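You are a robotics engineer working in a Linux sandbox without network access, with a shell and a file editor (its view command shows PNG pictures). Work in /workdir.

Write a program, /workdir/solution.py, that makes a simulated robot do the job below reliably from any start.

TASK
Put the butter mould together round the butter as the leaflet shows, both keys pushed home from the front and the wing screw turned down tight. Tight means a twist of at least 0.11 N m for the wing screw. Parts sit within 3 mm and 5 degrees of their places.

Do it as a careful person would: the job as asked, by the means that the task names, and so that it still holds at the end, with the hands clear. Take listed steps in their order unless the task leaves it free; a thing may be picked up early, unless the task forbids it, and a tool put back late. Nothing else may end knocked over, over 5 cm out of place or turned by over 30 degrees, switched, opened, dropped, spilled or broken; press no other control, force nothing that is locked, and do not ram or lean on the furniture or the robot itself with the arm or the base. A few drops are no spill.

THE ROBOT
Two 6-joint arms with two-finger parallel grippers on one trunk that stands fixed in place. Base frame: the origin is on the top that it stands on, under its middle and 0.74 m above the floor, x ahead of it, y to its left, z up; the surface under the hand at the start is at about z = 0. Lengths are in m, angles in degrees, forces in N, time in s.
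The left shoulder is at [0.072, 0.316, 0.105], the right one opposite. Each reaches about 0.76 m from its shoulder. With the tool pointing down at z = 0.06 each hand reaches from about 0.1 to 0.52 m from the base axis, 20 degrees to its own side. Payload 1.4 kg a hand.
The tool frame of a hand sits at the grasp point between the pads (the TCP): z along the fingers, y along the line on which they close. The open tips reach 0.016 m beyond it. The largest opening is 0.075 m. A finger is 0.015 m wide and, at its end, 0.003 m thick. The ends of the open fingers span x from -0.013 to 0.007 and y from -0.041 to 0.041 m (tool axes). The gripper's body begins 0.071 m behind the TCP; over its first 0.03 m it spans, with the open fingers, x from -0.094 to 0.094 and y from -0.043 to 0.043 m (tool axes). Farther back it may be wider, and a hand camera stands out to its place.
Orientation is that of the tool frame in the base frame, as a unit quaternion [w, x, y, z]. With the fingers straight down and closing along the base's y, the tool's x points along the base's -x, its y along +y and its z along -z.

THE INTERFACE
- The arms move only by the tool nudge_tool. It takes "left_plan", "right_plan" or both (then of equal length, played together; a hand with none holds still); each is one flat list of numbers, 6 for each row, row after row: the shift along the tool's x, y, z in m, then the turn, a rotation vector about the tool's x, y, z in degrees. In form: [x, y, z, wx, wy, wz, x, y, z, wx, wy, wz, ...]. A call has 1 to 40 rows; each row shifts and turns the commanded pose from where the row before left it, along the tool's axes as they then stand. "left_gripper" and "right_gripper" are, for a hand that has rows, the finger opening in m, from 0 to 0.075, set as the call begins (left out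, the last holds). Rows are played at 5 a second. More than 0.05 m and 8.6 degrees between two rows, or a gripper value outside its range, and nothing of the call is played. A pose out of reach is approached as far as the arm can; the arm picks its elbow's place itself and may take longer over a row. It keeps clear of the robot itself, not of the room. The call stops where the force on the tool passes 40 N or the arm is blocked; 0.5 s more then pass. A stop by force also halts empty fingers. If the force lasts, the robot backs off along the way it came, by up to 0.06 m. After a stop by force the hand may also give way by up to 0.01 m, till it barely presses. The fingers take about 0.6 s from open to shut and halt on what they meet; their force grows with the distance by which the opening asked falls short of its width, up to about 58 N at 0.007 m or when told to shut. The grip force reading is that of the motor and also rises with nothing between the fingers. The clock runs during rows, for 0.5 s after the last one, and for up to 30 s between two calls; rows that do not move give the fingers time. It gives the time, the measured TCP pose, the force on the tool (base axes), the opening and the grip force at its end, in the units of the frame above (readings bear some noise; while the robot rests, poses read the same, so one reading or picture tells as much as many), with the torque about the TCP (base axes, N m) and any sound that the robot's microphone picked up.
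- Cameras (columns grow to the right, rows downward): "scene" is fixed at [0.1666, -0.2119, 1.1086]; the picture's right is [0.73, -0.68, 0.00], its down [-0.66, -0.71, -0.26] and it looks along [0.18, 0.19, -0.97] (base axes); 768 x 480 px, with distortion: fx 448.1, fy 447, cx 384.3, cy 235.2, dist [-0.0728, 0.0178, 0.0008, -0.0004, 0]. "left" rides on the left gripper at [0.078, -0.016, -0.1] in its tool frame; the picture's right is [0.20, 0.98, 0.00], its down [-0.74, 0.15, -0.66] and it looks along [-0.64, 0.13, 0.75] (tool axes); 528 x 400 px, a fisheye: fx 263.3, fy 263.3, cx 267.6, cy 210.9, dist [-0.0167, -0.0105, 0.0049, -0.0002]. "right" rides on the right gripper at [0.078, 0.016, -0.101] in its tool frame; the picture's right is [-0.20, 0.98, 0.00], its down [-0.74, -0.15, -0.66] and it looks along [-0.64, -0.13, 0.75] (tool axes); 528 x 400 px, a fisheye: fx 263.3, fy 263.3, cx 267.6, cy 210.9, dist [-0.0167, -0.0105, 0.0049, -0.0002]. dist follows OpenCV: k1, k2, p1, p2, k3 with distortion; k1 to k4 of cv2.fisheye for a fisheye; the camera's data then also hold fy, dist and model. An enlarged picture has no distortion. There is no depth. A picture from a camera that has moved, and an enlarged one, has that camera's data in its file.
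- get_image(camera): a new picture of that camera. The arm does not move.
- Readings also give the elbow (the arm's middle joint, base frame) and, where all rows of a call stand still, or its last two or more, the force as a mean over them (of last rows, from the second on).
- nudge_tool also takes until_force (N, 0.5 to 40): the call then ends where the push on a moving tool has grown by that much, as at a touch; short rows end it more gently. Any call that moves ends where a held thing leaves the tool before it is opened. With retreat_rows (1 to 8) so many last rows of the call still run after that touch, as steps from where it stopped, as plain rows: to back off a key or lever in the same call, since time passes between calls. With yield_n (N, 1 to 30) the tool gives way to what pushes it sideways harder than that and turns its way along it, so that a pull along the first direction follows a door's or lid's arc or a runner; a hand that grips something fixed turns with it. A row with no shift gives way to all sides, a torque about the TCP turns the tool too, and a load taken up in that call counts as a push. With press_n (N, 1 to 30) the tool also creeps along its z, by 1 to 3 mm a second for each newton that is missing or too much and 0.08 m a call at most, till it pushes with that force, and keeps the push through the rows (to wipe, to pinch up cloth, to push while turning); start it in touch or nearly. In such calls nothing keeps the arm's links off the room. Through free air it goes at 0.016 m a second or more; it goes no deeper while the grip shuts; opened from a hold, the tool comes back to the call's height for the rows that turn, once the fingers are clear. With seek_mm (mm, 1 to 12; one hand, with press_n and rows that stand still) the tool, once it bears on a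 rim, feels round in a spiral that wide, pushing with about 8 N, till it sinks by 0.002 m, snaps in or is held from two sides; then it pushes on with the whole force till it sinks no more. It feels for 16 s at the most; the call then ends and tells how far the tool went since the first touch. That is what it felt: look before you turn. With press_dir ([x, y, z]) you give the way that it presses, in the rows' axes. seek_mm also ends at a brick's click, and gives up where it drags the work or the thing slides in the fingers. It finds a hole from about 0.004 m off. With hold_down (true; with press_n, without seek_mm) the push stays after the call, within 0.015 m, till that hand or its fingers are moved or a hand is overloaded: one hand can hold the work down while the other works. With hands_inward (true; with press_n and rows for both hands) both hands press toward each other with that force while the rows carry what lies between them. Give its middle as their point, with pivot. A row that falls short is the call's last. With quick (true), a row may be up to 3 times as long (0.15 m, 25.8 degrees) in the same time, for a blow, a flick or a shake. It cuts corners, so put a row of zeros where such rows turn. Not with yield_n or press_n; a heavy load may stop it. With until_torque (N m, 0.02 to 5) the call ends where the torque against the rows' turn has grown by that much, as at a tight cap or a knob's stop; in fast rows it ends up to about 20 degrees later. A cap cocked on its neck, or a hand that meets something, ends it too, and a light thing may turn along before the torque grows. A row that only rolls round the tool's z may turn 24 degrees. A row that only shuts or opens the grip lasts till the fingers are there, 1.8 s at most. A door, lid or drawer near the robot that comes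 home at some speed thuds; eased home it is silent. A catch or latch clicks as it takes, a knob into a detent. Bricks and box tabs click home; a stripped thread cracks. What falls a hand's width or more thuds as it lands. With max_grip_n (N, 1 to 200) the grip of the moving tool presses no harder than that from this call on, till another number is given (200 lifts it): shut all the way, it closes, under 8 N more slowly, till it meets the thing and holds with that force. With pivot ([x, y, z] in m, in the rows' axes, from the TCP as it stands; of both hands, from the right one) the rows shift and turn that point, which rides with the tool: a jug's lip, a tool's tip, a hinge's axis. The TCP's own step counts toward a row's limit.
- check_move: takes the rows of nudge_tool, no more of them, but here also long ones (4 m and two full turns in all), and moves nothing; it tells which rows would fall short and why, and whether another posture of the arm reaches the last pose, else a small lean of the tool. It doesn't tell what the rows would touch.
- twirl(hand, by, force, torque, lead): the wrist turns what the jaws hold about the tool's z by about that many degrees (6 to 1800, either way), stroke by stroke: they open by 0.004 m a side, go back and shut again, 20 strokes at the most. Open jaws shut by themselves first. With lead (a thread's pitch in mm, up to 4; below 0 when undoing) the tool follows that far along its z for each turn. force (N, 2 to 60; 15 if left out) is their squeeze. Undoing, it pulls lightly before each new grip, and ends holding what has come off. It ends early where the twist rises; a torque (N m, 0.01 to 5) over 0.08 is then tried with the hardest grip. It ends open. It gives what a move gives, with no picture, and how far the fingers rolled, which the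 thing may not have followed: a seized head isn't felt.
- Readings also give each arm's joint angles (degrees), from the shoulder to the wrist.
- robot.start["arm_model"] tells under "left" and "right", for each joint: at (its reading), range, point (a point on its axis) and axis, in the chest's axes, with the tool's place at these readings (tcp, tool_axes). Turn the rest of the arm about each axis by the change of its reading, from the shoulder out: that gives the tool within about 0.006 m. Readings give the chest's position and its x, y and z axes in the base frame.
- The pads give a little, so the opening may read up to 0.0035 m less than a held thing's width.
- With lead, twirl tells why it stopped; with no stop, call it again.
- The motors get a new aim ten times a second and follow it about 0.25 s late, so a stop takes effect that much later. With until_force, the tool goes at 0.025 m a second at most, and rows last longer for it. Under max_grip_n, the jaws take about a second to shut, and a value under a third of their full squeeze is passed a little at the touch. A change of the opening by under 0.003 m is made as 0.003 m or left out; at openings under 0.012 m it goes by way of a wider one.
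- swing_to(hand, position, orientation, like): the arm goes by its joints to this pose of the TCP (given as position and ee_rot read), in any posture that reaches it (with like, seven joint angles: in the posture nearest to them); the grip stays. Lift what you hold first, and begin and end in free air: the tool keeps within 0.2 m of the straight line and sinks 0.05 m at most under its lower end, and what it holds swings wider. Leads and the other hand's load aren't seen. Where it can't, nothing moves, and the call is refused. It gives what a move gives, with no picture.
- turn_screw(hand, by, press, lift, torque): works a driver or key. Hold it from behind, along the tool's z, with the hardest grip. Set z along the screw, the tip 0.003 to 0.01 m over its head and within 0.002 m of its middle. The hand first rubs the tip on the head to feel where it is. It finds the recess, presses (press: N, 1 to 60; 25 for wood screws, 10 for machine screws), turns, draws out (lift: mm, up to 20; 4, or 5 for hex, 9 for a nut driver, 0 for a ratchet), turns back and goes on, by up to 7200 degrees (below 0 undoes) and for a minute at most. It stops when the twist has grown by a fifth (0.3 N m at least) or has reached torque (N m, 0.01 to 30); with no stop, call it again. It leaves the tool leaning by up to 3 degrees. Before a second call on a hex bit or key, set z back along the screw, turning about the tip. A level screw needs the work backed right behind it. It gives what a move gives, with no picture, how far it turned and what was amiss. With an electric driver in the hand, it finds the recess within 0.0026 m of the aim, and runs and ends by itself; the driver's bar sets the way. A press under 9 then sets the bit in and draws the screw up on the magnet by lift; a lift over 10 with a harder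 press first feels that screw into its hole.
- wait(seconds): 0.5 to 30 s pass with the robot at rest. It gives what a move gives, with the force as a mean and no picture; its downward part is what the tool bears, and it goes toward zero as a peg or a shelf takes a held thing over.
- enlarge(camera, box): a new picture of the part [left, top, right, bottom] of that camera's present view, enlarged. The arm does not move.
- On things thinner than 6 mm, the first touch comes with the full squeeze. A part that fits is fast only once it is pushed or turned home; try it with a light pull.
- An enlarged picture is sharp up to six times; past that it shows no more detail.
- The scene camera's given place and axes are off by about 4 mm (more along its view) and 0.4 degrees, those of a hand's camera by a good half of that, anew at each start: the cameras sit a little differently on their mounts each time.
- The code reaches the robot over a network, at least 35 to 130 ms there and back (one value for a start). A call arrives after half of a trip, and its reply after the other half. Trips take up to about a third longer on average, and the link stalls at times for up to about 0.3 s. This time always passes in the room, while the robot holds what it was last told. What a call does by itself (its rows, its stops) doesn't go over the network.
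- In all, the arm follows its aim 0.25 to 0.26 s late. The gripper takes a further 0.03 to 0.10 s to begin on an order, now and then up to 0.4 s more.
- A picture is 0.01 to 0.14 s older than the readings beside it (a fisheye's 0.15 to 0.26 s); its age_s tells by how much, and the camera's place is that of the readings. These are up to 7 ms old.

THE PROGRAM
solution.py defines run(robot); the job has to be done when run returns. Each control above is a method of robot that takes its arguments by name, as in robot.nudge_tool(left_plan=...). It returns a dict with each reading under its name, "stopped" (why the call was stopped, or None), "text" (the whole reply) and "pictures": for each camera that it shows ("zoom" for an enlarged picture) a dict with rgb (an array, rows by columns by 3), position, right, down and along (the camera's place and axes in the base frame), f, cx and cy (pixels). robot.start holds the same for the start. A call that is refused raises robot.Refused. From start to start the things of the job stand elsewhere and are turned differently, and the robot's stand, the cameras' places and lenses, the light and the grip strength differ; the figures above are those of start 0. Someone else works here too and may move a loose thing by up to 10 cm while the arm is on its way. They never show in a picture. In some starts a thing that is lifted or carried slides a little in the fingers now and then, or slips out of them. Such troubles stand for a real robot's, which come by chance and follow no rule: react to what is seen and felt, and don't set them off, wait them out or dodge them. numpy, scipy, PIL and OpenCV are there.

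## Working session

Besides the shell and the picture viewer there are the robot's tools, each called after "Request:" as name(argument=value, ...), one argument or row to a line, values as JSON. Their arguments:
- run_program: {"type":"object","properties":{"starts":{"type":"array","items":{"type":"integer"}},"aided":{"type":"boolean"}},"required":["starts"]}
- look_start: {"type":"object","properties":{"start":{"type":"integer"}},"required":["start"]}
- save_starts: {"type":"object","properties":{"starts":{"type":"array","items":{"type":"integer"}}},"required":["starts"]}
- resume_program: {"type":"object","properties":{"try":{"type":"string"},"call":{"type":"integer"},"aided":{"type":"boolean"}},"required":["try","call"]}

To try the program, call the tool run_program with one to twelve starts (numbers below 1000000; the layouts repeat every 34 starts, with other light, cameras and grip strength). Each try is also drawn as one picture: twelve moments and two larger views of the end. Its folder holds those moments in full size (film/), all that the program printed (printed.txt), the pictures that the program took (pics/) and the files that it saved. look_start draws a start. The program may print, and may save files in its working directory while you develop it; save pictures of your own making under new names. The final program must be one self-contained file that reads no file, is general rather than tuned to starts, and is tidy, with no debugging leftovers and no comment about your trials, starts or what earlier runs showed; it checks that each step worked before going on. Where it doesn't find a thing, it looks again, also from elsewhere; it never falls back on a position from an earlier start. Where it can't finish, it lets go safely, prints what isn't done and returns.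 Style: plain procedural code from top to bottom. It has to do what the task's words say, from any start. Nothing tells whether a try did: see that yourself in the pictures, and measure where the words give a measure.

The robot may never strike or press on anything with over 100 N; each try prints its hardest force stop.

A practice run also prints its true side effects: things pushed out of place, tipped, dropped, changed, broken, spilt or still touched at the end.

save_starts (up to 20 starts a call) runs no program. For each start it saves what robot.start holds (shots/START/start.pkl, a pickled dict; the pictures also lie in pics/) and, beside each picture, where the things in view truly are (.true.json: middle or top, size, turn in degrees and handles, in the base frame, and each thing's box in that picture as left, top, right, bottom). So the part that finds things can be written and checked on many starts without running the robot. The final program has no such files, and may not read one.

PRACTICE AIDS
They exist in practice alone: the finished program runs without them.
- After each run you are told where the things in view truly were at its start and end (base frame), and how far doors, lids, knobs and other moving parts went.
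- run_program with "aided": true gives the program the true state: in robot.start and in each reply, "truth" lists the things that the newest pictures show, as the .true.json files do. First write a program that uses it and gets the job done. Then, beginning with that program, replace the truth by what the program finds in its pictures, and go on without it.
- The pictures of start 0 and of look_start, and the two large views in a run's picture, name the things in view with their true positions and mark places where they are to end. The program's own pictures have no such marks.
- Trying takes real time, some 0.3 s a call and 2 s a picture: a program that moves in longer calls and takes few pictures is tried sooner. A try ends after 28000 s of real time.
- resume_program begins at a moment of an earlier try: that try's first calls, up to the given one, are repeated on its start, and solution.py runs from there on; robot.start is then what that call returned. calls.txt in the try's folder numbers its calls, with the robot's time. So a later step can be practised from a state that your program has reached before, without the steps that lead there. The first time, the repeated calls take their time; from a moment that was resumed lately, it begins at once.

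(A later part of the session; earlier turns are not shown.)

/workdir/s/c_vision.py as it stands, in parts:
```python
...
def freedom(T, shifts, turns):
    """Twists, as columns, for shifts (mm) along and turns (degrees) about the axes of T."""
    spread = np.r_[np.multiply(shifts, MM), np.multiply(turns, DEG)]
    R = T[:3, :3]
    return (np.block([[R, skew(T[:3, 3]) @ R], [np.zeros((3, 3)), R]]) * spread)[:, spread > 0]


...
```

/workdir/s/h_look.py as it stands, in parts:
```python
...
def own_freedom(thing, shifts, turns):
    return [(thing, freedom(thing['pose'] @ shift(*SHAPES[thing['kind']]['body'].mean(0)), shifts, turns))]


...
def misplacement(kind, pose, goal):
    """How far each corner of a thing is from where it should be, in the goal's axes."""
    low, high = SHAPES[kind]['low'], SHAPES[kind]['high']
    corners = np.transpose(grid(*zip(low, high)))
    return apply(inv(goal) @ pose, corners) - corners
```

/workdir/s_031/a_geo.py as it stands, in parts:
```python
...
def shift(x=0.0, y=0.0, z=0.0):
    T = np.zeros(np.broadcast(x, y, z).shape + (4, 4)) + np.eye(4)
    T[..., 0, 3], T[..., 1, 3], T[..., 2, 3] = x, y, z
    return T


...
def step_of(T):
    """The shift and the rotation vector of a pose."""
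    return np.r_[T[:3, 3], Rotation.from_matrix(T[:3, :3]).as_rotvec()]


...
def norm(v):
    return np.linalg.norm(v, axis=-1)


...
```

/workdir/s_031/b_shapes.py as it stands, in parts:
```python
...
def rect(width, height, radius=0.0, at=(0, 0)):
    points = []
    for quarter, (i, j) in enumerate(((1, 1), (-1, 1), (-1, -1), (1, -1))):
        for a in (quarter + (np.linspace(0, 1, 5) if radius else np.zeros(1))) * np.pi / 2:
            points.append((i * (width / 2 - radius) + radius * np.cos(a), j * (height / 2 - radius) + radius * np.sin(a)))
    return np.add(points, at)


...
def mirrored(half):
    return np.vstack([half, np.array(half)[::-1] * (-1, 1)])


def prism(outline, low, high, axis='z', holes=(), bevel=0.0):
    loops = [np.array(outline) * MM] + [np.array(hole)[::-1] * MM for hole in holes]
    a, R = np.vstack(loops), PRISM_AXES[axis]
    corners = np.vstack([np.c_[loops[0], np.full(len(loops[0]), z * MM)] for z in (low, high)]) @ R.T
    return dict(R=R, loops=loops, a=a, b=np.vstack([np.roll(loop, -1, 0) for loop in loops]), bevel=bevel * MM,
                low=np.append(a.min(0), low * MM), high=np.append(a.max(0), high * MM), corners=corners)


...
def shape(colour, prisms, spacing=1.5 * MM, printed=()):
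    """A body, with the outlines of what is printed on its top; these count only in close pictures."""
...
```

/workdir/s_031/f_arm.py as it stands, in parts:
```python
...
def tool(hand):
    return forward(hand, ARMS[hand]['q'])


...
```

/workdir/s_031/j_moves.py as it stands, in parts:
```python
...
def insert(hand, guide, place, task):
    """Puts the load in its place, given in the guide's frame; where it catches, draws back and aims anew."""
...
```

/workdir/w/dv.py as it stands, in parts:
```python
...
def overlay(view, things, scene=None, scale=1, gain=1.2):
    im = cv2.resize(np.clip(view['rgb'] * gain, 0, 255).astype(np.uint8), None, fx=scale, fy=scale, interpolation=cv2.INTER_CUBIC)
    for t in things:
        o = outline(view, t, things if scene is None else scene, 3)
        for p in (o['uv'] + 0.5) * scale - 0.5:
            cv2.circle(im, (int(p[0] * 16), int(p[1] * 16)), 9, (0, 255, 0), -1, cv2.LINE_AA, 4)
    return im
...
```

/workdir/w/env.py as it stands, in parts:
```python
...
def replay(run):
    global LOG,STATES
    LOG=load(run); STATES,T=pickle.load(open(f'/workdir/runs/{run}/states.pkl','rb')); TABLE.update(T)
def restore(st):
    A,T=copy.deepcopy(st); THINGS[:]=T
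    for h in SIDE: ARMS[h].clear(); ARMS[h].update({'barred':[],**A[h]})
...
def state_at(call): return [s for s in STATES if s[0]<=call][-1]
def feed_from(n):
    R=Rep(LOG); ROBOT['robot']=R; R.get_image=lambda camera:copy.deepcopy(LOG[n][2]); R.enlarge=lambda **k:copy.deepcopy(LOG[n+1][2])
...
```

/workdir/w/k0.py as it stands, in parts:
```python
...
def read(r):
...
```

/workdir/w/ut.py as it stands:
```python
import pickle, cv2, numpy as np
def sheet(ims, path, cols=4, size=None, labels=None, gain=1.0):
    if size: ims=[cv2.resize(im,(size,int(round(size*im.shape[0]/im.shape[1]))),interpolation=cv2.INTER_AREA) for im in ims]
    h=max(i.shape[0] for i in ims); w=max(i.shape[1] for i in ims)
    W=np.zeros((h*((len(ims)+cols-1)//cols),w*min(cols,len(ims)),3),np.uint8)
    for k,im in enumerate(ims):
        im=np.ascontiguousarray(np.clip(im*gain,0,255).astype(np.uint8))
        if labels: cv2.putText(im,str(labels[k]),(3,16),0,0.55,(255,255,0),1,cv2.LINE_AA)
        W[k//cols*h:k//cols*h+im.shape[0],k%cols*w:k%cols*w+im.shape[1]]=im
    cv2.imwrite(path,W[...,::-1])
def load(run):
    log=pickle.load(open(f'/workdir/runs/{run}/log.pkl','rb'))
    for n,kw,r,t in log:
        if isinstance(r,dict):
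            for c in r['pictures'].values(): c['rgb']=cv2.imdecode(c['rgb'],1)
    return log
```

```bash
cd /workdir && cat s/k_recover.py s/y_run.py s/z_log.py; cat w/t36.py; cat w/env.py
```

```text
# ---------------------------------------------------------------- looking again, and recovering from trouble

WANTED = {'base': 1, 'rack': 1, 'pattern': 1, 'butter': 1, 'press': 1, 'bar': 1, 'key': 2, 'screw': 1}


def viewpoint(target, views):
    """A hand and a clear posture whose camera looks down at the target, from another side than these views."""
    rng, options = np.random.default_rng(len(views)), []
    for hand, arm in ARMS.items():
        q = rng.uniform(np.array([-100, -45, -45, 30, -45, -105]) * DEG, np.array([100, 50, 40, 83, 45, 105]) * DEG, (20000, 6))
        eye = forward(hand, q) @ arm['mount']
        seen, at = apply(inv(eye), target[None])[:, 0], eye[:, :3, 3]
        cost = 3 * norm(unit(seen) - (0, -0.35, 0.94)) + 4 * np.abs(norm(seen) - 0.33) + 1.5 * (1 - unit(at - target)[:, 2]) + 0.15 * np.abs(q - arm['aim']).max(1)
        cost += sum(np.exp(-norm(at - view['pose'][:3, 3]) / 0.08) for view in views) + 2 * bool(arm['load'])
        best = np.argsort(cost)[:150]
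        best = best[clearance(hand, q[best], balls_of(hand), obstacles(standing()), 0.15) > 0.03]
        options += [(cost[k], hand, q[k]) for k in best[:1]]
    if not options:
        raise Trouble('there is no clear place to look from')
    return min(options, key=lambda option: option[0])[1:]


def search(kind, scene, around=None, attitudes=(UPRIGHT,)):
    """Looks for a thing round a spot and then all over the table, till two pictures agree; gives the thing or None, and the pictures."""
    targets = [] if around is None else [(np.r_[around, 0], np.r_[around, 0.2])] * 4
    views, sightings = [], []
    targets += [(np.array([x, y, 0]), None) for y in (0.45, 0.15, -0.15, -0.45) for x in (0.2, 0.48)]
    while targets and len(views) < 18:
        target, near = targets.pop(0)
        hand, q = viewpoint(target, views)
        park(OTHER[hand])
        travel(hand, q, UP)
        views.append(picture(hand))
        thing = spot(kind, views[-1:], scene, attitudes, near)
        if thing:
            same = [other for other in sightings if norm(middle_of(other) - middle_of(thing)) < 0.03]
            if same:
                return max(same + [thing], key=lambda thing: thing['match']), views
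            sightings.append(thing)
            targets.insert(0, (middle_of(thing), np.r_[middle_of(thing)[:2], 0.06]))
    return None, views


def fell_back(part):
    """Whether a dropped part stands again on the carrier that it was lifted from."""
    (carrier, place), last_seen = part.pop('home'), part['pose']
    part.update(on=carrier, pose=carrier['pose'] @ place)
    hand, q = viewpoint(middle_of(part), [])
    park(OTHER[hand])
    travel(hand, q, UP)
    look(hand, part, True, 2.5)
    if part['match'] > 0.65 and part['edges'] > 30:
        return True
    part['pose'] = last_seen
    return False


def refind(thing):
    """Finds a thing that has been moved or dropped, with all that stands on it."""
    if thing.get('home') and fell_back(thing):
        return
    thing.pop('on', None)
    group, kind = group_of(thing), thing['kind']
    members = [inv(thing['pose']) @ member['pose'] for member in group]
    if len(group) > 1:
        kind = 'group'
        SHAPES[kind] = shape('wood', [pr for member, T in zip(group, members) for pr in placed(SHAPES[member['kind']]['prisms'], T)])
    scene = [other for other in THINGS if not any(other is member for member in group)]
    found, _ = search(kind, scene, thing['pose'][:2, 3], ATTITUDES.get(kind, (UPRIGHT,)))
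    if not found:
        raise Trouble(f"the {thing['kind']} cannot be found")
    if thing['kind'] == 'base' and found['pose'][:3, 0] @ thing['pose'][:3, 0] < 0:
        found['pose'] = found['pose'] @ turn('z', np.pi)
    for member, T in zip(group, members):
        member['pose'] = found['pose'] @ T
    thing['sited'] = False


def find_missing():
    """Searches for each thing that the survey did not show."""
    for kind, count in WANTED.items():
        while len(of_kind(kind)) < count:
            thing, views = search('full rack' if kind == 'rack' else kind, THINGS, None, ATTITUDES.get(kind, (UPRIGHT,)))
            if not thing:
                raise Trouble(f'the {kind} cannot be found')
            take_in(thing, views)


def recover():
    """Gets the hands clear and finds what is lost."""
    for hand, arm in ARMS.items():
        part = arm['load']
        if part and arm['gap'] < PARTS[part['kind']]['width'] - 0.007:
            part.update(lost=True, pose=shift(*tool(hand)[:2, 3]), squeezed=1)
            arm['load'] = None
        if part and arm['load']:
            part.pop('lost', None)
        if tool(hand)[2, 3] < 0.19:
            if not arm['load']:
                set_fingers(hand, min(0.075, arm['gap'] + 0.012))
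            draw_back(hand)
            move_by(hand, (0.2 - tool(hand)[2, 3]) * UP)
    for thing in THINGS:
        if thing.get('lost'):
            refind(thing)
            del thing['lost']


def persist(action, *arguments):
    """Does a thing; after a trouble, recovers and tries again."""
    for attempt in range(6):
        try:
            if attempt:
                recover()
            return action(*arguments)
        except (Trouble, ROBOT['robot'].Refused) as trouble:
            last = trouble
    raise Trouble(str(last))


# ---------------------------------------------------------------- the job

def do_step(base, task):
    if not base.get('sited') and not done(STEPS[7]):
        arrange_base(base)
        base['sited'] = True
    fit_part(base, task)


def finish():
    base = of_kind('base')[0]
    for task in STEPS:
        if not done(task):
            persist(do_step, base, task)
    persist(tighten, base)


def withdraw():
    """Sets down what the hands hold and takes them clear of everything."""
    for thing in THINGS:
        thing.pop('lost', None)
    for action in (recover, empty_hands, lambda: park('left'), lambda: park('right')):
        try:
            persist(action)
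        except Trouble as trouble:
            print('While withdrawing:', trouble)


def run(robot):
    begin(robot)
    try:
        persist(survey)
        persist(find_missing)
        finish()
    except Trouble as trouble:
        left = [task['name'] for task in STEPS if not done(task)] + ['tightening the wing screw']
        print(f"Stopped because {trouble}. Not done: {', '.join(left)}.")
    withdraw()


# dev only: records every call for offline replay, traces the main functions
import pickle as _pickle, time as _time, traceback as _tb, copy as _copy, os as _os
_trace = open('trace.txt', 'w')
_L = {'grip': np.eye(4)}
def _say(*a):
    print(f"{len(_L['r'].log) - 1:4d}", *a, file=_trace, flush=True)
def _fmt(P): return f"({P[0,3]*1e3:.1f},{P[1,3]*1e3:.1f},{P[2,3]*1e3:.1f},{yaw_of(P)/DEG:.1f})"
def _state():
    return _copy.deepcopy((ARMS, THINGS))
class _Logged:
    def __init__(self, robot):
        self._robot, self.start, self.Refused, self.log = robot, robot.start, robot.Refused, [('start', {}, self._pack(robot.start), 0)]
        self.t0 = _time.time()
    def _pack(self, r):
        r = dict(r)
        r['pictures'] = {k: dict(v, rgb=cv2.imencode('.jpg', v['rgb'], [1, 97])[1]) for k, v in (r.get('pictures') or {}).items()}
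        return r
    def __getattr__(self, name):
        def call(**kw):
            try:
                r = getattr(self._robot, name)(**kw)
            except self.Refused as e:
                self.log.append((name, kw, str(e), _time.time() - self.t0)); _say('REFUSED', name, e); raise
            self.log.append((name, kw, self._pack(r), _time.time() - self.t0))
            if r.get('stopped'): _say('STOPPED', r['stopped'])
            if r.get('sound') or r.get('sounds'): _say('SOUND', r.get('sound') or r.get('sounds'))
            return r
        return call
_states = []
def _wrap(name, before=None, after=None):
    f = globals()[name]
    def g(*a, **k):
        if before: before(*a, **k)
        try:
            r = f(*a, **k)
        except Trouble as e:
            if not getattr(e, 'told', 0): _say('TROUBLE', name, e); e.told = 1
            raise
        if after: after(r, *a, **k)
        return r
    globals()[name] = g
def _look_before(hand, subject=None, *a, **k):
    _L['before'] = (len(_L['r'].log), _state(), [t is subject for t in THINGS].index(True) if subject else None, hand, a, k); _L['tool'] = inv(tool(hand)) @ subject['pose'] if subject else None
def _look_after(views, hand, subject=None, *a, **k):
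    _states.append(_L['before'] + (_state(),))
    arm = ARMS[hand]; o = f"  look {hand[0]}"
    if subject:
        d = (inv(tool(hand)) @ subject['pose'] @ inv(_L['tool']))
        at = apply(_L['tool'], SHAPES[subject['kind']]['body'].mean(0))
        o += f" {subject['kind']} m{subject['match']:.2f}/{subject['edges']} shift {np.round((apply(d, at) - at) / MM, 1)}"
    if arm['load']:
        o += f" | load m{arm['load']['match']:.2f}/{arm['load']['edges']}"
        if 'goal' in _L and subject:
            d = step_of(inv(subject['pose'] @ _L['goal']) @ arm['load']['pose']); o += f" off {np.round(d[:3] / MM, 1)} {np.round(d[3:] / DEG, 1)}"
        else: d = step_of(_L['grip'] @ arm['held']); o += f" slip {np.round(d[:3] / MM, 1)} {np.round(d[3:] / DEG, 1)}"
    elif subject and 'on' in subject and subject['on']['kind'] == 'base':
        o += ' at ' + _fmt(inv(subject['on']['pose']) @ subject['pose'])
    _say(o)
def _pick(hand, part, grip):
    _L['grip'] = grip; _L.pop('goal', None)
    _say('pick', hand, part['kind'], _fmt(part['pose']), 'grip', np.round(grip[:3, 3] / MM), 'tilt', round(np.arcsin(grip[2, 0]) / DEG), 'lean', round(np.arcsin(grip[2, 1]) / DEG))
_wrap('look', _look_before, _look_after)
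_wrap('pick', _pick)
_wrap('measure_mount', None, lambda r, hand: _say('mount', step_of(ARMS[hand]['mount'] @ inv(ARMS[hand]['given_mount'])) * np.r_[[1e3] * 3, [1 / DEG] * 3]))
_wrap('survey', None, lambda r: _say('survey', *[t['kind'] + _fmt(t['pose']) + f"{t.get('match', 0):.2f}" for t in THINGS], ARMS['left']['usual'] / DEG, ARMS['right']['usual'] / DEG))
_wrap('drag', lambda hand, base, grip, way: _say('drag', hand, _fmt(way[0]), '->', _fmt(way[-1])), lambda r, hand, base, *a: _say('  base at', _fmt(base['pose'])))
_wrap('set_down', lambda hand, pose: _say('set_down', _fmt(pose)))
_wrap('insert', lambda hand, guide, place, task: (_L.update(goal=place), _say('insert', task['name'])))
_wrap('feed', None, lambda r, hand, *a: _say('  feed', np.round((forward(hand, ARMS[hand]['aim']) - tool(hand))[:3, 3] / MM, 1)))
_wrap('shut', None, lambda r, hand, *a: _say('  gap', round(ARMS[hand]['gap'] / MM, 1)))
_wrap('route'); _wrap('play'); _wrap('fit_part'); _wrap('fetch'); _wrap('arrange_base'); _wrap('start_screw')
def _mark(name):
    while name in _marks: name += '+'
    _say('STEP', name); snapshot(name)
_wrap('do_step', lambda base, task: _mark(task['name'])); _wrap('tighten', lambda base: _mark('tighten')); _wrap('recover', lambda: _mark('recover'))
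_wrap('search', lambda kind, *a: _say('search', kind), lambda r, *a: _say('  found', r[0] and (_fmt(r[0]['pose']), round(r[0]['match'], 2)), len(r[1])))
_wrap('stroke', None, lambda r, *a: _say('  stroke', r, TWISTS['free'][-4:], TWISTS['stiff']))
_wrap('lettering', None, lambda r, *a: _say('lettering', round(r, 3)))
_wrap('push', lambda part: _say('push', part['kind'], _fmt(part['pose']))); _wrap('fell_back', None, lambda r, *a: _say('fell_back', r)); _wrap('refind'); _wrap('find_missing')
_marks = {}
def snapshot(name): _marks[name] = (len(_L['r'].log) - 1 + _L.get('first', 0), _state())
def _resume(robot):
    (A, T), table = _pickle.load(open(_RESUME[0], 'rb'))[0][_RESUME[1]][1], _pickle.load(open(_RESUME[0], 'rb'))[1]
    _L['first'] = _pickle.load(open(_RESUME[0], 'rb'))[0][_RESUME[1]][0]
    ROBOT['robot'] = robot; THINGS[:] = T; TABLE.update(table)
    for h in SIDE: ARMS[h].clear(); ARMS[h].update({'barred': [], **A[h]})
    try: finish()
    except Trouble as e: print('GAVE UP', e)
    withdraw()
_RESUME = None
_run = run
def run(robot):
    np.set_printoptions(precision=2, suppress=True, linewidth=200)
    r = _L['r'] = _Logged(robot)
    try:
        (_resume if _RESUME else _run)(r)
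    except Exception as e:
        print('CRASH', repr(e), '|', ' > '.join(f'{f.name}:{f.lineno}' for f in _tb.extract_tb(e.__traceback__) if f.name != 'g'))
    finally:
        snapshot('end'); _pickle.dump((_marks, TABLE), open('marks.pkl', 'wb'))
        _pickle.dump(r.log, open('log.pkl', 'wb')); _pickle.dump((_states, TABLE), open('states.pkl', 'wb'))
        print('calls', len(r.log), 'real s', round(_time.time() - r.t0), 'cpu', round(_time.process_time()))
exec(open('/workdir/w/env.py').read())
import os; os.environ['OMP_NUM_THREADS']='1'
rng=np.random.default_rng(0); out=[]
for run in sys.argv[2:]:
    replay(run)
    for n,before,k,hand,a,kw,after in STATES:
        if k is None or not (a and a[0]): continue
        old=after[1][k]; step=[l for l in open(f'runs/{run}/trace.txt') if 'STEP' in l and int(l.split()[0])<=n]
        res=[]
        for d in (0,1,2):
            restore(before); feed_from(n); s=THINGS[k]; g=group_of(s)
            if d:
                ax=g[0]['pose'][:3,0] if d==1 else turn('z',rng.uniform(0,7))[:3,0]
                D=shift(*unit(ax*(1,1,0))*rng.uniform(.02,.09)*rng.choice([-1,1]))
                for m in g: m['pose']=D@m['pose']
            p0=s['pose'].copy(); t0=time.time(); r0=inv(tool(hand))@middle_of(s).tolist().__add__([1]) if 0 else apply(inv(tool(hand)),middle_of(s))
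            look(hand,s,*a,**kw); rel=apply(inv(tool(hand)),middle_of(s))
            ref=apply(inv(forward(hand,after[0][hand]['q'])),middle_of(old))
            res.append((s['match'],s['weakest'],s['edges'],norm(rel-ref)/MM,norm(rel-r0)/MM,g[0]['match'],g[0]['weakest'],time.time()-t0))
        out.append((run,n,s['kind'],before[0][hand]['load'] and before[0][hand]['load']['kind'],len(g),old['match'],np.array(res)))
pickle.dump(out,open(sys.argv[1],'wb'))
import time,sys,glob
for f in sorted(glob.glob('/workdir/s/[a-x]_*.py'))+['/workdir/w/ut.py','/workdir/w/dv.py']: exec(compile(open(f).read(),f,'exec'))
np.set_printoptions(precision=2, suppress=True, linewidth=200)
def err(t,tr):
    k={'full rack':'rack'}.get(t['kind'],t['kind'])
    c=[u for u in tr if u['kind']==k]
    if not c: return '?'
    at=middle_of(t) if k!='leaflet' else t['pose'][:3,3]
    u=min(c,key=lambda u:norm(at[:2]-u['centre'][:2])); d=norm(at[:2]-u['centre'][:2])*1e3
    a=wrap(yaw_of(t['pose'])-yaw_of(u['pose']))/DEG
    if k not in('key','rack','leaflet','base'): a=(a+90)%180-90
    return ('!!' if d>25 or abs(a)>10 else '')+f"{d:.0f}/{a:.0f}/{t.get('match',0):.2f}/{t.get('colour',0):.1f}"
class Rep:
    Refused=KeyError
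    def __init__(s,log): s.log=log; s.start=log[0][2]
def survey_views(run):
    log=load(run); R=Rep(log); THINGS.clear()
    for a in ARMS.values(): a['offset']=np.zeros(6)
    begin(R); V=[]
    for n,kw,r,t in log[1:]:
        if n=='nudge_tool' and isinstance(r,dict): take_readings(r)
        elif n=='get_image' and kw['camera']!='scene': R.get_image=lambda camera:r; V.append(picture(kw['camera']))
        if len(V)==8: break
    return V
def replay(run):
    global LOG,STATES
    LOG=load(run); STATES,T=pickle.load(open(f'/workdir/runs/{run}/states.pkl','rb')); TABLE.update(T)
def restore(st):
    A,T=copy.deepcopy(st); THINGS[:]=T
    for h in SIDE: ARMS[h].clear(); ARMS[h].update({'barred':[],**A[h]})
import copy
def state_at(call): return [s for s in STATES if s[0]<=call][-1]
def feed_from(n):
    R=Rep(LOG); ROBOT['robot']=R; R.get_image=lambda camera:copy.deepcopy(LOG[n][2]); R.enlarge=lambda **k:copy.deepcopy(LOG[n+1][2])
def relook(call):
    n,before,k,hand,a,kw,after=state_at(call); restore(before); feed_from(n); subject=THINGS[k] if k is not None else None
    return look(hand,subject,*a,**kw),subject,hand
def shown(call,both=True):
    n,before,k,hand,a,kw,after=state_at(call); restore(after); feed_from(n); v=picture(hand); z=enlarged(v,np.zeros((1,3)))
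    things=([THINGS[k]]+([THINGS[k]['on']] if 'on' in THINGS[k] else []) if k is not None else [])+([ARMS[hand]['load']] if ARMS[hand]['load'] else [])
    return [overlay(w,things,THINGS) for w in ([v,z] if both else [z])]
```

```bash
cd /workdir && cat > w/t37.py <<'E'
import pickle,numpy as np
np.set_printoptions(precision=2,suppress=True,linewidth=200)
R=pickle.load(open('w/l1.pkl','rb'))+pickle.load(open('w/l2.pkl','rb'))
print(len(R), set(r[0] for r in R))
T=np.array([r[6][0] for r in R]); 
print('true: match pct',np.percentile(T[:,0],[0,2,5,25,50]),'weak',np.percentile(T[:,1],[0,2,5,25,50]),'rootm',np.percentile(T[:,5],[0,2,5,25,50]),'rootw',np.percentile(T[:,6],[0,2,5,25,50]),'sec',T[:,7].mean())
for r in sorted(R,key=lambda r:r[6][0][6])[:22]: print(r[0][4:],r[1],r[2],r[3],r[4],round(r[5],2),r[6][0])
print('true with large error')
for r in R:
    if r[6][0][3]>3: print(r[0][4:],r[1],r[2],r[3],r[4],round(r[5],2),r[6][0])
W=[(r,c) for r in R for c in (1,2) if r[6][c][3]>5]
A=np.array([r[6][c] for r,c in W]); print('wrong',len(A),'of',2*len(R))
for mt in (0.45,0.55):
  for wt in (0,0.3,0.35,0.4,0.45,0.5):
    print(mt,wt,'wrong accepted',((A[:,0]>mt)&(A[:,6]>wt)).sum(),'own weak',((A[:,0]>mt)&(A[:,1]>wt)).sum(),'true rejected',((T[:,0]<mt)|(T[:,6]<wt)).sum(), ((T[:,0]<mt)|(T[:,1]<wt)).sum())
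E
python3 w/t37.py
```

```text
255 {'031_start10', '031_start8', '031_start9', '031_start21', '031_start22', '031_start2'}
true: match pct [0.44 0.56 0.64 0.74 0.78] weak [0.13 0.47 0.57 0.69 0.75] rootm [0.55 0.64 0.66 0.74 0.78] rootw [0.13 0.55 0.6  0.7  0.75] sec 0.29190527504565666
start22 214 base pattern 1 0.64 [  0.65   0.13 495.     7.28  12.1    0.65   0.13   0.53]
start22 210 base pattern 1 0.55 [  0.55   0.27 527.     0.21  38.26   0.55   0.27   0.25]
start10 508 base bar 8 0.72 [  0.66   0.46 312.     2.73   7.86   0.66   0.46   0.3 ]
start10 579 bar None 9 0.89 [  0.88   0.81 247.     0.52   3.73   0.8    0.51   0.29]
start2 157 butter None 1 0.71 [  0.63   0.54 262.     0.21   1.4    0.63   0.54   0.1 ]
start9 188 slab butter 1 0.64 [  0.65   0.55 193.     0.02   9.48   0.65   0.55   0.15]
start8 553 base bar 8 0.57 [  0.79   0.55 552.     5.96  11.62   0.79   0.55   0.32]
start9 198 butter None 1 0.81 [  0.71   0.57 260.     0.71   3.73   0.71   0.57   0.11]
start21 261 base side 4 0.71 [   0.65    0.57 1052.      0.07    3.03    0.65    0.57    0.27]
start21 222 base side 3 0.7 [   0.66    0.58 1009.      0.08    1.8     0.66    0.58    0.25]
start2 554 key None 1 0.61 [  0.59   0.59 268.     0.28   3.19   0.59   0.59   0.13]
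start21 218 base side 3 0.73 [  0.65   0.59 697.     0.22   4.38   0.65   0.59   0.23]
start2 90 base None 1 0.73 [   0.73    0.6  1054.      0.02    1.35    0.73    0.6     0.17]
start2 622 key None 10 0.65 [  0.62   0.52 214.     2.42   1.52   0.65   0.6    0.39]
start21 377 base end 6 0.62 [   0.64    0.61 1452.      0.26    4.49    0.64    0.61    0.32]
start21 241 side None 4 0.64 [  0.64   0.63 201.     0.11   1.66   0.66   0.61   0.24]
start21 301 side None 5 0.75 [  0.76   0.76 252.     0.21   2.09   0.69   0.62   0.27]
start21 528 bar None 9 0.66 [  0.74   0.71 299.     6.02   2.08   0.76   0.62   0.33]
start21 143 base pattern 1 0.76 [  0.75   0.62 552.     0.01   3.15   0.75   0.62   0.56]
start10 613 key None 1 0.75 [  0.74   0.62 346.     0.07  14.09   0.74   0.62   0.11]
start10 430 bar None 1 0.93 [  0.92   0.62 333.     0.01   7.34   0.92   0.62   0.11]
start21 532 bar None 9 0.53 [  0.51   0.45 298.     1.63   4.26   0.69   0.63   0.33]
true with large error
start8 487 base bar 8 0.6 [  0.81   0.71 562.     4.17   6.1    0.81   0.71   0.44]
start8 553 base bar 8 0.57 [  0.79   0.55 552.     5.96  11.62   0.79   0.55   0.32]
start8 610 base bar 8 0.58 [  0.81   0.65 586.     5.32  14.59   0.81   0.65   0.33]
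start2 505 bar None 9 0.63 [  0.73   0.65 297.     4.26   0.58   0.75   0.68   0.37]
start22 214 base pattern 1 0.64 [  0.65   0.13 495.     7.28  12.1    0.65   0.13   0.53]
start10 446 base bar 8 0.6 [  0.74   0.75 340.     5.76   6.88   0.74   0.75   0.41]
start21 486 press None 8 0.67 [  0.56   0.46 377.     3.96   4.81   0.71   0.69   0.38]
start21 528 bar None 9 0.66 [  0.74   0.71 299.     6.02   2.08   0.76   0.62   0.33]
wrong 364 of 510
0.45 0 wrong accepted 79 own weak 79 true rejected 1 1
0.45 0.3 wrong accepted 29 own weak 35 true rejected 3 3
0.45 0.35 wrong accepted 23 own weak 27 true rejected 3 3
0.45 0.4 wrong accepted 17 own weak 20 true rejected 3 3
0.45 0.45 wrong accepted 14 own weak 15 true rejected 3 3
0.45 0.5 wrong accepted 8 own weak 9 true rejected 4 6
0.55 0 wrong accepted 37 own weak 37 true rejected 4 4
0.55 0.3 wrong accepted 19 own weak 22 true rejected 6 6
0.55 0.35 wrong accepted 15 own weak 17 true rejected 6 6
0.55 0.4 wrong accepted 12 own weak 14 true rejected 6 6
0.55 0.45 wrong accepted 12 own weak 12 true rejected 6 6
0.55 0.5 wrong accepted 7 own weak 8 true rejected 7 8
```

```bash
cd /workdir && cat >> w/t37.py <<'E'
print()
for r,c in W:
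    a=r[6][c]
    if a[0]>0.45 and a[6]>0.38: print(r[0][4:],r[1],r[2],r[3],r[4],c,a)
print('true shifts',np.percentile(T[:,4],[50,90,95,99,100]))
for r in R:
    if r[6][0][0]<0.56: print(r[0][4:],r[1],r[2],r[3],r[4],round(r[5],2),r[6][0])
E
python3 w/t37.py | tail -32
```

```text
0.55 0 wrong accepted 37 own weak 37 true rejected 4 4
0.55 0.3 wrong accepted 19 own weak 22 true rejected 6 6
0.55 0.35 wrong accepted 15 own weak 17 true rejected 6 6
0.55 0.4 wrong accepted 12 own weak 14 true rejected 6 6
0.55 0.45 wrong accepted 12 own weak 12 true rejected 6 6
0.55 0.5 wrong accepted 7 own weak 8 true rejected 7 8

start8 203 base butter 2 1 [   0.55    0.43 1041.     32.77   14.72    0.55    0.43    0.33]
start8 471 bar None 1 2 [  0.75   0.47 368.     5.66  45.43   0.75   0.47   0.11]
start8 553 base bar 8 1 [  0.72   0.47 560.     8.36  46.29   0.72   0.47   0.31]
start8 553 base bar 8 2 [  0.79   0.58 549.     6.16  41.45   0.79   0.58   0.32]
start8 610 base bar 8 1 [  0.8    0.64 579.     5.18  34.96   0.8    0.64   0.33]
start2 41 bar None 1 1 [  0.77   0.52 360.     5.88  37.21   0.77   0.52   0.12]
start2 522 base bar 8 1 [  0.5    0.43 488.   109.9   39.68   0.5    0.43   0.32]
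start10 315 end None 2 2 [  0.56   0.2  296.    68.15  43.58   0.45   0.39   0.18]
start10 446 base bar 8 2 [  0.73   0.56 337.     5.37  30.63   0.73   0.56   0.42]
start10 508 base bar 8 1 [  0.7    0.47 297.     9.63  23.35   0.7    0.47   0.3 ]
start10 508 base bar 8 2 [ 0.46  0.52 31.   56.85  6.91  0.46  0.52  0.27]
start21 528 bar None 9 2 [  0.73   0.71 300.     5.49  48.72   0.74   0.48   0.33]
start21 532 bar None 9 2 [  0.75   0.72 315.     7.91  26.27   0.76   0.63   0.34]
start9 139 base pattern 1 1 [  0.64   0.45 587.    60.85  13.83   0.64   0.45   0.65]
start9 188 slab butter 1 2 [  0.49   0.45 232.    10.06  42.58   0.49   0.45   0.15]
start9 517 base bar 8 1 [  0.48   0.42 473.    62.25  21.44   0.48   0.42   0.35]
start9 602 key None 1 1 [  0.69   0.59 273.     5.63  41.94   0.69   0.59   0.11]
start9 602 key None 1 2 [  0.69   0.67 280.     8.71  40.67   0.69   0.67   0.11]
true shifts [ 2.9   7.32 10.97 14.17 38.26]
start2 191 butter None 3 0.6 [  0.52   0.54 260.     0.55   0.94   0.65   0.66   0.23]
start22 210 base pattern 1 0.55 [  0.55   0.27 527.     0.21  38.26   0.55   0.27   0.25]
start10 152 butter None 3 0.65 [  0.54   0.56 268.     0.16   2.37   0.71   0.66   0.22]
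start21 201 butter None 3 0.56 [  0.44   0.41 265.     0.22   1.27   0.71   0.71   0.24]
start21 486 press None 8 0.67 [  0.56   0.46 377.     3.96   4.81   0.71   0.69   0.38]
start21 532 bar None 9 0.53 [  0.51   0.45 298.     1.63   4.26   0.69   0.63   0.33]
```

```bash
cd /workdir && cat > w/e8.py <<'E'
import sys; sys.path.insert(0,'w'); from ed import ed
ed('h_look', '''def look(hand, subject=None, rough=False, loose=0.0):
    """Fits a picture: the arm's true posture, where the subject stands, and how the load sits in the fingers.

    With rough, the subject may be a good way off; loose tells how far it may be from its place on its carrier."""
''', '''def find_on_carrier(thing, view):
    """Searches round a thing's place on its carrier; it has left that place only if it fits clearly better elsewhere."""
    start, found = thing['pose'], []
    for size, rise in ((0.15, 0), (1, 0), (1, 0.008), (1, 0.016)):
        thing['pose'] = shift(z=rise) @ start
        doubt = own_freedom(thing, size * np.array((4, 4, 3)), size * np.array((4, 4, 6 if thing['kind'] == 'screw' else 3)))
        fit([view], [thing], THINGS, [doubt], (9, 5, 3) if size == 1 else (), (2, 1.2, 0.8))
        found.append((thing['match'] + 0.12 * (size < 1), thing['pose'] if size == 1 else start))
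        if size < 1 and thing['match'] > 0.7:
            break
    thing['pose'] = max(found, key=lambda pair: pair[0])[1]


def look(hand, subject=None, rough=False, loose=0.0, astray=False):
    """Fits a picture: the arm's true posture, where the subject stands, and how the load sits in the fingers.

    With rough, the subject may be a good way off; loose tells how much play it has on its carrier, astray that it may have left its place there."""
''',
'''    in_hand, askew = [], freedom(tool(hand), (0, 0.3, 0), (0.3, 0, 0.3))
''', '''    in_hand, askew = [], freedom(tool(hand), (0, 0.3, 0), (0.3, 0, 0.3))
    if astray:
        find_on_carrier(subject, views[1])
''')
E
python3 w/e8.py; cat > w/t38.py <<'E'
exec(open('/workdir/w/env.py').read())
# seated looks and fell_back looks with astray
for run in sys.argv[1:]:
    replay(run); o=[]
    for n,before,k,hand,a,kw,after in STATES:
        if k is None or tuple(a) not in ((True,2.0),(True,2.5)): continue
        restore(before); feed_from(n); s=THINGS[k]; rel=inv(s['on']['pose'])@s['pose']
        look(hand,s,True,1.0,True)
        m=misplacement(s['kind'],s['pose'],s['on']['pose']@rel)
        o.append(f"{n}:{s['kind'][:3]}{'*' if a[1]>2 else ''} {s['match']:.2f}/{s['on']['weakest']:.2f} {norm(m).max()/MM:.1f}"+('!!' if norm(m).max()>.004 or s['match']<.5 else ''))
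    print(run[4:],' | '.join(o),flush=True)
E
export OMP_NUM_THREADS=1; (python3 w/t38.py 031_start{1,2,7,8,9,10} > w/o1.txt 2>&1 &  python3 w/t38.py 031_start{11,13,17,18,21,22} > w/o2.txt 2>&1; wait); cat w/o1.txt w/o2.txt
```

```text
start1 154:pat 0.92/0.88 0.8 | 225:but 0.53/0.73 1.1 | 268:sid 0.73/0.73 0.5 | 308:sid 0.83/0.70 1.1 | 367:end 0.85/0.75 1.0 | 431:end 0.88/0.77 1.1 | 494:pre 0.72/0.80 1.5 | 627:bar 0.79/0.76 0.6 | 714:key 0.70/0.70 1.5 | 869:key 0.66/0.76 0.5
start2 153:pat 0.91/0.81 1.0 | 191:but 0.67/0.69 4.0!! | 230:sid 0.73/0.70 0.9 | 276:sid 0.78/0.72 0.8 | 324:end 0.84/0.76 1.0 | 384:end 0.87/0.76 1.3 | 430:pre 0.67/0.76 1.4 | 505:bar 0.72/0.68 0.9 | 548:bar 0.81/0.74 0.8 | 622:key 0.61/0.60 0.8 | 773:key 0.75/0.71 1.1
start7 170:pat 0.92/0.85 0.7
start8 183:pat 0.93/0.88 0.9 | 224:but 0.64/0.75 0.7 | 267:sid 0.71/0.67 1.2 | 307:sid 0.75/0.67 1.2 | 350:end 0.89/0.79 1.1 | 406:end 0.87/0.76 0.6 | 467:pre 0.74/0.79 2.3 | 726:bar 0.85/0.75 0.7 | 775:key 0.73/0.75 5.0!!
start9 162:pat 0.93/0.86 0.7 | 233:but 0.65/0.76 0.6 | 273:sid 0.76/0.73 0.7 | 319:sid 0.79/0.71 0.5 | 360:end 0.89/0.78 0.8 | 410:end 0.87/0.73 0.6 | 500:pre 0.83/0.80 0.8 | 543:bar 0.74/0.73 1.0 | 598:key 0.66/0.73 0.8 | 653:key 0.66/0.77 0.7
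start10 112:pat 0.91/0.86 0.6 | 152:but 0.52/0.66 1.4 | 206:sid 0.80/0.67 1.1 | 258:sid 0.73/0.72 1.2 | 311:end 0.84/0.77 0.9 | 369:end 0.89/0.78 0.6 | 424:pre 0.61/0.67 1.6 | 579:bar 0.87/0.51 1.0 | 665:key 0.81/0.80 1.1
start11 96:pat 0.92/0.89 0.6 | 174:but 0.55/0.70 0.5 | 214:sid 0.82/0.68 0.8 | 266:sid 0.73/0.67 0.8 | 310:end 0.87/0.75 0.6 | 328:end* 0.75/0.79 9.4!!
start13 155:pat 0.92/0.86 0.6 | 239:but 0.60/0.68 1.5 | 282:sid 0.64/0.62 1.1 | 323:sid 0.71/0.63 0.6 | 367:end 0.87/0.69 0.7 | 408:end 0.83/0.72 0.6 | 460:pre 0.69/0.73 1.4 | 524:bar 0.88/0.60 0.6 | 567:key 0.61/0.71 0.4 | 648:key 0.62/0.70 0.8
start17 108:pat 0.93/0.88 0.6 | 156:but 0.52/0.75 0.8 | 207:sid 0.77/0.67 0.9 | 264:sid 0.70/0.66 0.8 | 308:end 0.87/0.78 0.7 | 358:end 0.89/0.77 0.7 | 404:pre 0.80/0.79 1.2
start18 181:pat 0.93/0.87 0.5 | 226:but 0.55/0.75 1.0 | 272:sid 0.72/0.71 0.8 | 327:sid 0.79/0.68 0.9 | 380:end 0.85/0.77 0.9 | 420:end 0.87/0.76 1.0 | 472:pre 0.74/0.73 1.4 | 549:bar 0.76/0.66 0.7 | 590:bar 0.83/0.74 0.5 | 671:key 0.74/0.72 0.7 | 746:key 0.70/0.71 0.8
start21 162:pat 0.90/0.82 0.7 | 201:but 0.44/0.71 0.8!! | 241:sid 0.64/0.61 1.1 | 301:sid 0.76/0.62 1.0 | 351:end 0.82/0.71 0.8 | 404:end 0.84/0.71 1.0 | 486:pre 0.73/0.73 2.7 | 528:bar 0.74/0.62 0.8
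start22 
```

```bash
cd /workdir && cat w/dv.py | head -40; cat > w/t39.py <<'E'
exec(open('/workdir/w/env.py').read())
ims=[]
for spec in sys.argv[1:]:
    run,c=spec.split(':'); replay(run)
    n,before,k,hand,a,kw,after=state_at(int(c))
    for astray in (False,True):
        restore(before); feed_from(n); s=THINGS[k]; rel=inv(s['on']['pose'])@s['pose']
        v=look(hand,s,True,1.0,astray)
        print(spec,astray,round(s['match'],2),step_of(inv(s['on']['pose']@rel)@s['pose'])*np.r_[[1e3]*3,[1/DEG]*3])
        ims.append(overlay(v[1],[s],THINGS))
cv2.imwrite('w/a.png',np.vstack([np.hstack(ims[0::2]),np.hstack(ims[1::2])])[:,:,::-1])
E
python3 w/t39.py 031_start2:191 031_start8:775 031_start11:328
```

```text
# dev drawing helpers
def overlay(view, things, scene=None, scale=1, gain=1.2):
    im = cv2.resize(np.clip(view['rgb'] * gain, 0, 255).astype(np.uint8), None, fx=scale, fy=scale, interpolation=cv2.INTER_CUBIC)
    for t in things:
        o = outline(view, t, things if scene is None else scene, 3)
        for p in (o['uv'] + 0.5) * scale - 0.5:
            cv2.circle(im, (int(p[0] * 16), int(p[1] * 16)), 9, (0, 255, 0), -1, cv2.LINE_AA, 4)
    return im
PAL = np.array([(0, 0, 255), (255, 150, 0), (200, 0, 0), (255, 255, 0), (255, 255, 255), (0, 0, 0)])
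def classes(view): return np.uint8(np.tensordot(np.array(list(colours(view).values())), PAL, (0, 0)))
import json
NAMES = {'mould base': 'base', 'pattern block': 'pattern', 'block of butter': 'butter', 'pressing block': 'press', 'long side': 'side', 'end board': 'end', 'wooden key': 'key', 'bridge bar': 'bar', 'wing screw': 'screw', 'drying block': 'rack', 'butter slab': 'slab', 'leaflet': 'leaflet'}
def truth(i):
    T = {}
    for c in ('scene', 'left', 'right'):
        for t in json.load(open(f'/workdir/shots/{i % 34}/pics/000_{c}.true.json'))['things']:
            T[(t['name'], tuple(t['centre']))] = dict(kind=NAMES[t['name']], pose=shift(z=t['foot_top_z'][0]) @ flat(*t['centre'][:2], t['yaw'] * DEG), tilt=t['tilt'], centre=t['centre'])
    return list(T.values())
031_start2:191 False 0.53 [-0.14  0.02 -0.    0.   -0.   -0.21]
031_start2:191 True 0.67 [ 0.75  0.23  2.92 -0.04 -1.21 -0.33]
031_start8:775 False 0.64 [ 0.08  0.21  0.21 -0.17 -0.49 -0.15]
031_start8:775 True 0.73 [ 0.01 -3.42  2.68 -1.31  0.76  1.37]
031_start11:328 False 0.64 [ 0.51  0.89  0.15 -0.36 -0.51  1.26]
031_start11:328 True 0.75 [ 6.25  0.87  1.08 -0.33 -6.7   0.41]
```

View /workdir/w/a.png

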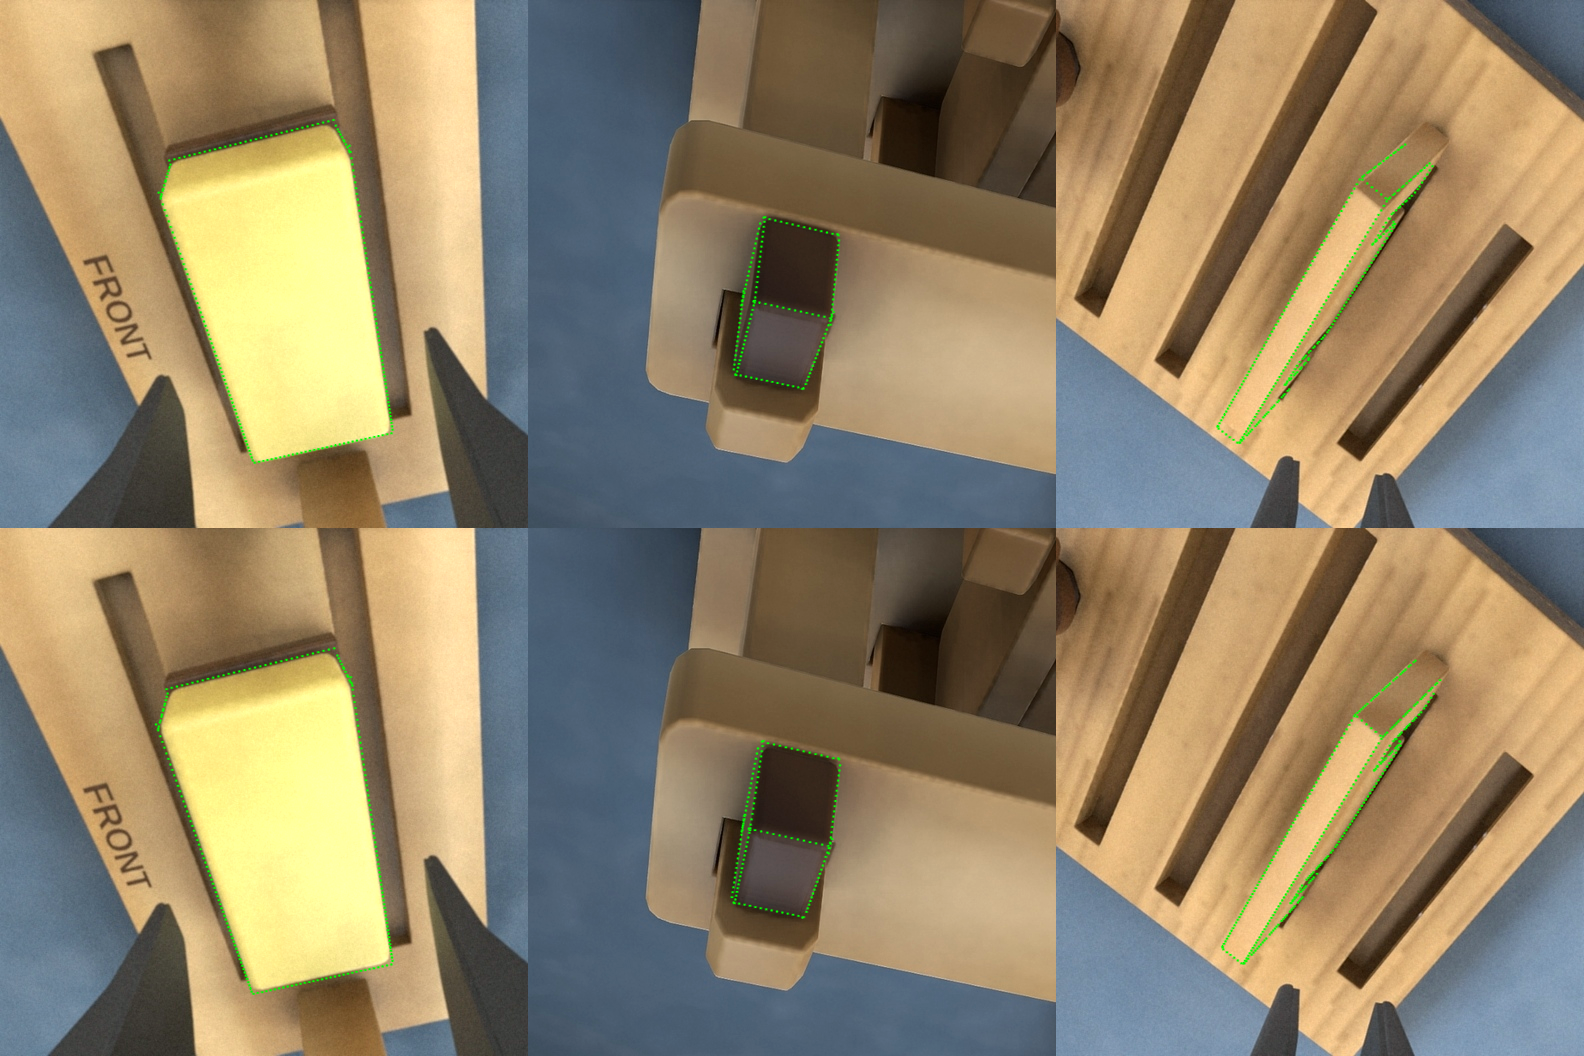

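```bash
cd /workdir && cat > w/t40.py <<'E'
exec(open('/workdir/w/env.py').read())
kind=sys.argv[1]; cases=[]
for run in ['031_start%d'%i for i in (1,2,8,9,10,13,18,21)]:
    replay(run)
    for n,before,k,hand,a,kw,after in STATES:
        if k is None or tuple(a)!=(True,2.0) or before[1][k]['kind']!=kind: continue
        restore(before); feed_from(n); s=THINGS[k]
        v=look(hand,s,True,1.0); cases.append((v[1],k,copy.deepcopy(THINGS)))
def make(p):
    if kind=='butter': return shape('butter', [prism(rect(p[0], p[1]), 0, p[2], bevel=p[3])])
    return shape('walnut', [prism(rect(p[0], p[1], at=(0, -6.5-p[1]/2)), 0, p[2], bevel=p[3]), prism(mirrored([(3.45, -6.5), (3.45, 18.5), (1.85, 26.5)]), 0, 9, bevel=0.5)], MM)
def score(p):
    SHAPES[kind]=make(p); m=[]
    for v,k,T in cases:
        T=copy.deepcopy(T); s=T[k]
        fit([v],[s],T,[own_freedom(s,(1,1,0.01),(0.01,0.01,1))],tolerances=(2,1,0.6)); m.append(s['match'])
    return np.mean(m),np.min(m)
p=np.array([95,50,32,3.2] if kind=='butter' else [14,20,18,2.4]); best=score(p); print(len(cases),p,best)
for st in (1,0.5,0.25):
  for rep in range(2):
    for i in range(4):
        for d in (st,-st):
            q=p.copy(); q[i]+=d; s=score(q)
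            if s[0]>best[0]+0.003: p,best=q,s; print(p,np.round(best,3),flush=True); break
E
export OMP_NUM_THREADS=1; (python3 w/t40.py butter > w/o1.txt 2>&1 &  python3 w/t40.py key > w/o2.txt 2>&1; wait); cat w/o1.txt w/o2.txt
```

```text
8 [95.  50.  32.   3.2] (np.float64(0.6361500997513115), np.float64(0.5302381342758843))
[96.  50.  32.   3.2] [0.66 0.53]
[96.  51.  32.   3.2] [0.72 0.68]
[95.5 51.  32.   3.2] [0.73 0.69]
[95.5  50.75 32.    3.2 ] [0.74 0.65]
[95.5  50.75 32.25  3.2 ] [0.75 0.68]
12 [14.  20.  18.   2.4] (np.float64(0.6929487533134967), np.float64(0.6289707724169267))
[13.75 20.   18.    2.4 ] [0.7  0.62]
[13.75 20.   18.25  2.4 ] [0.7  0.63]
```

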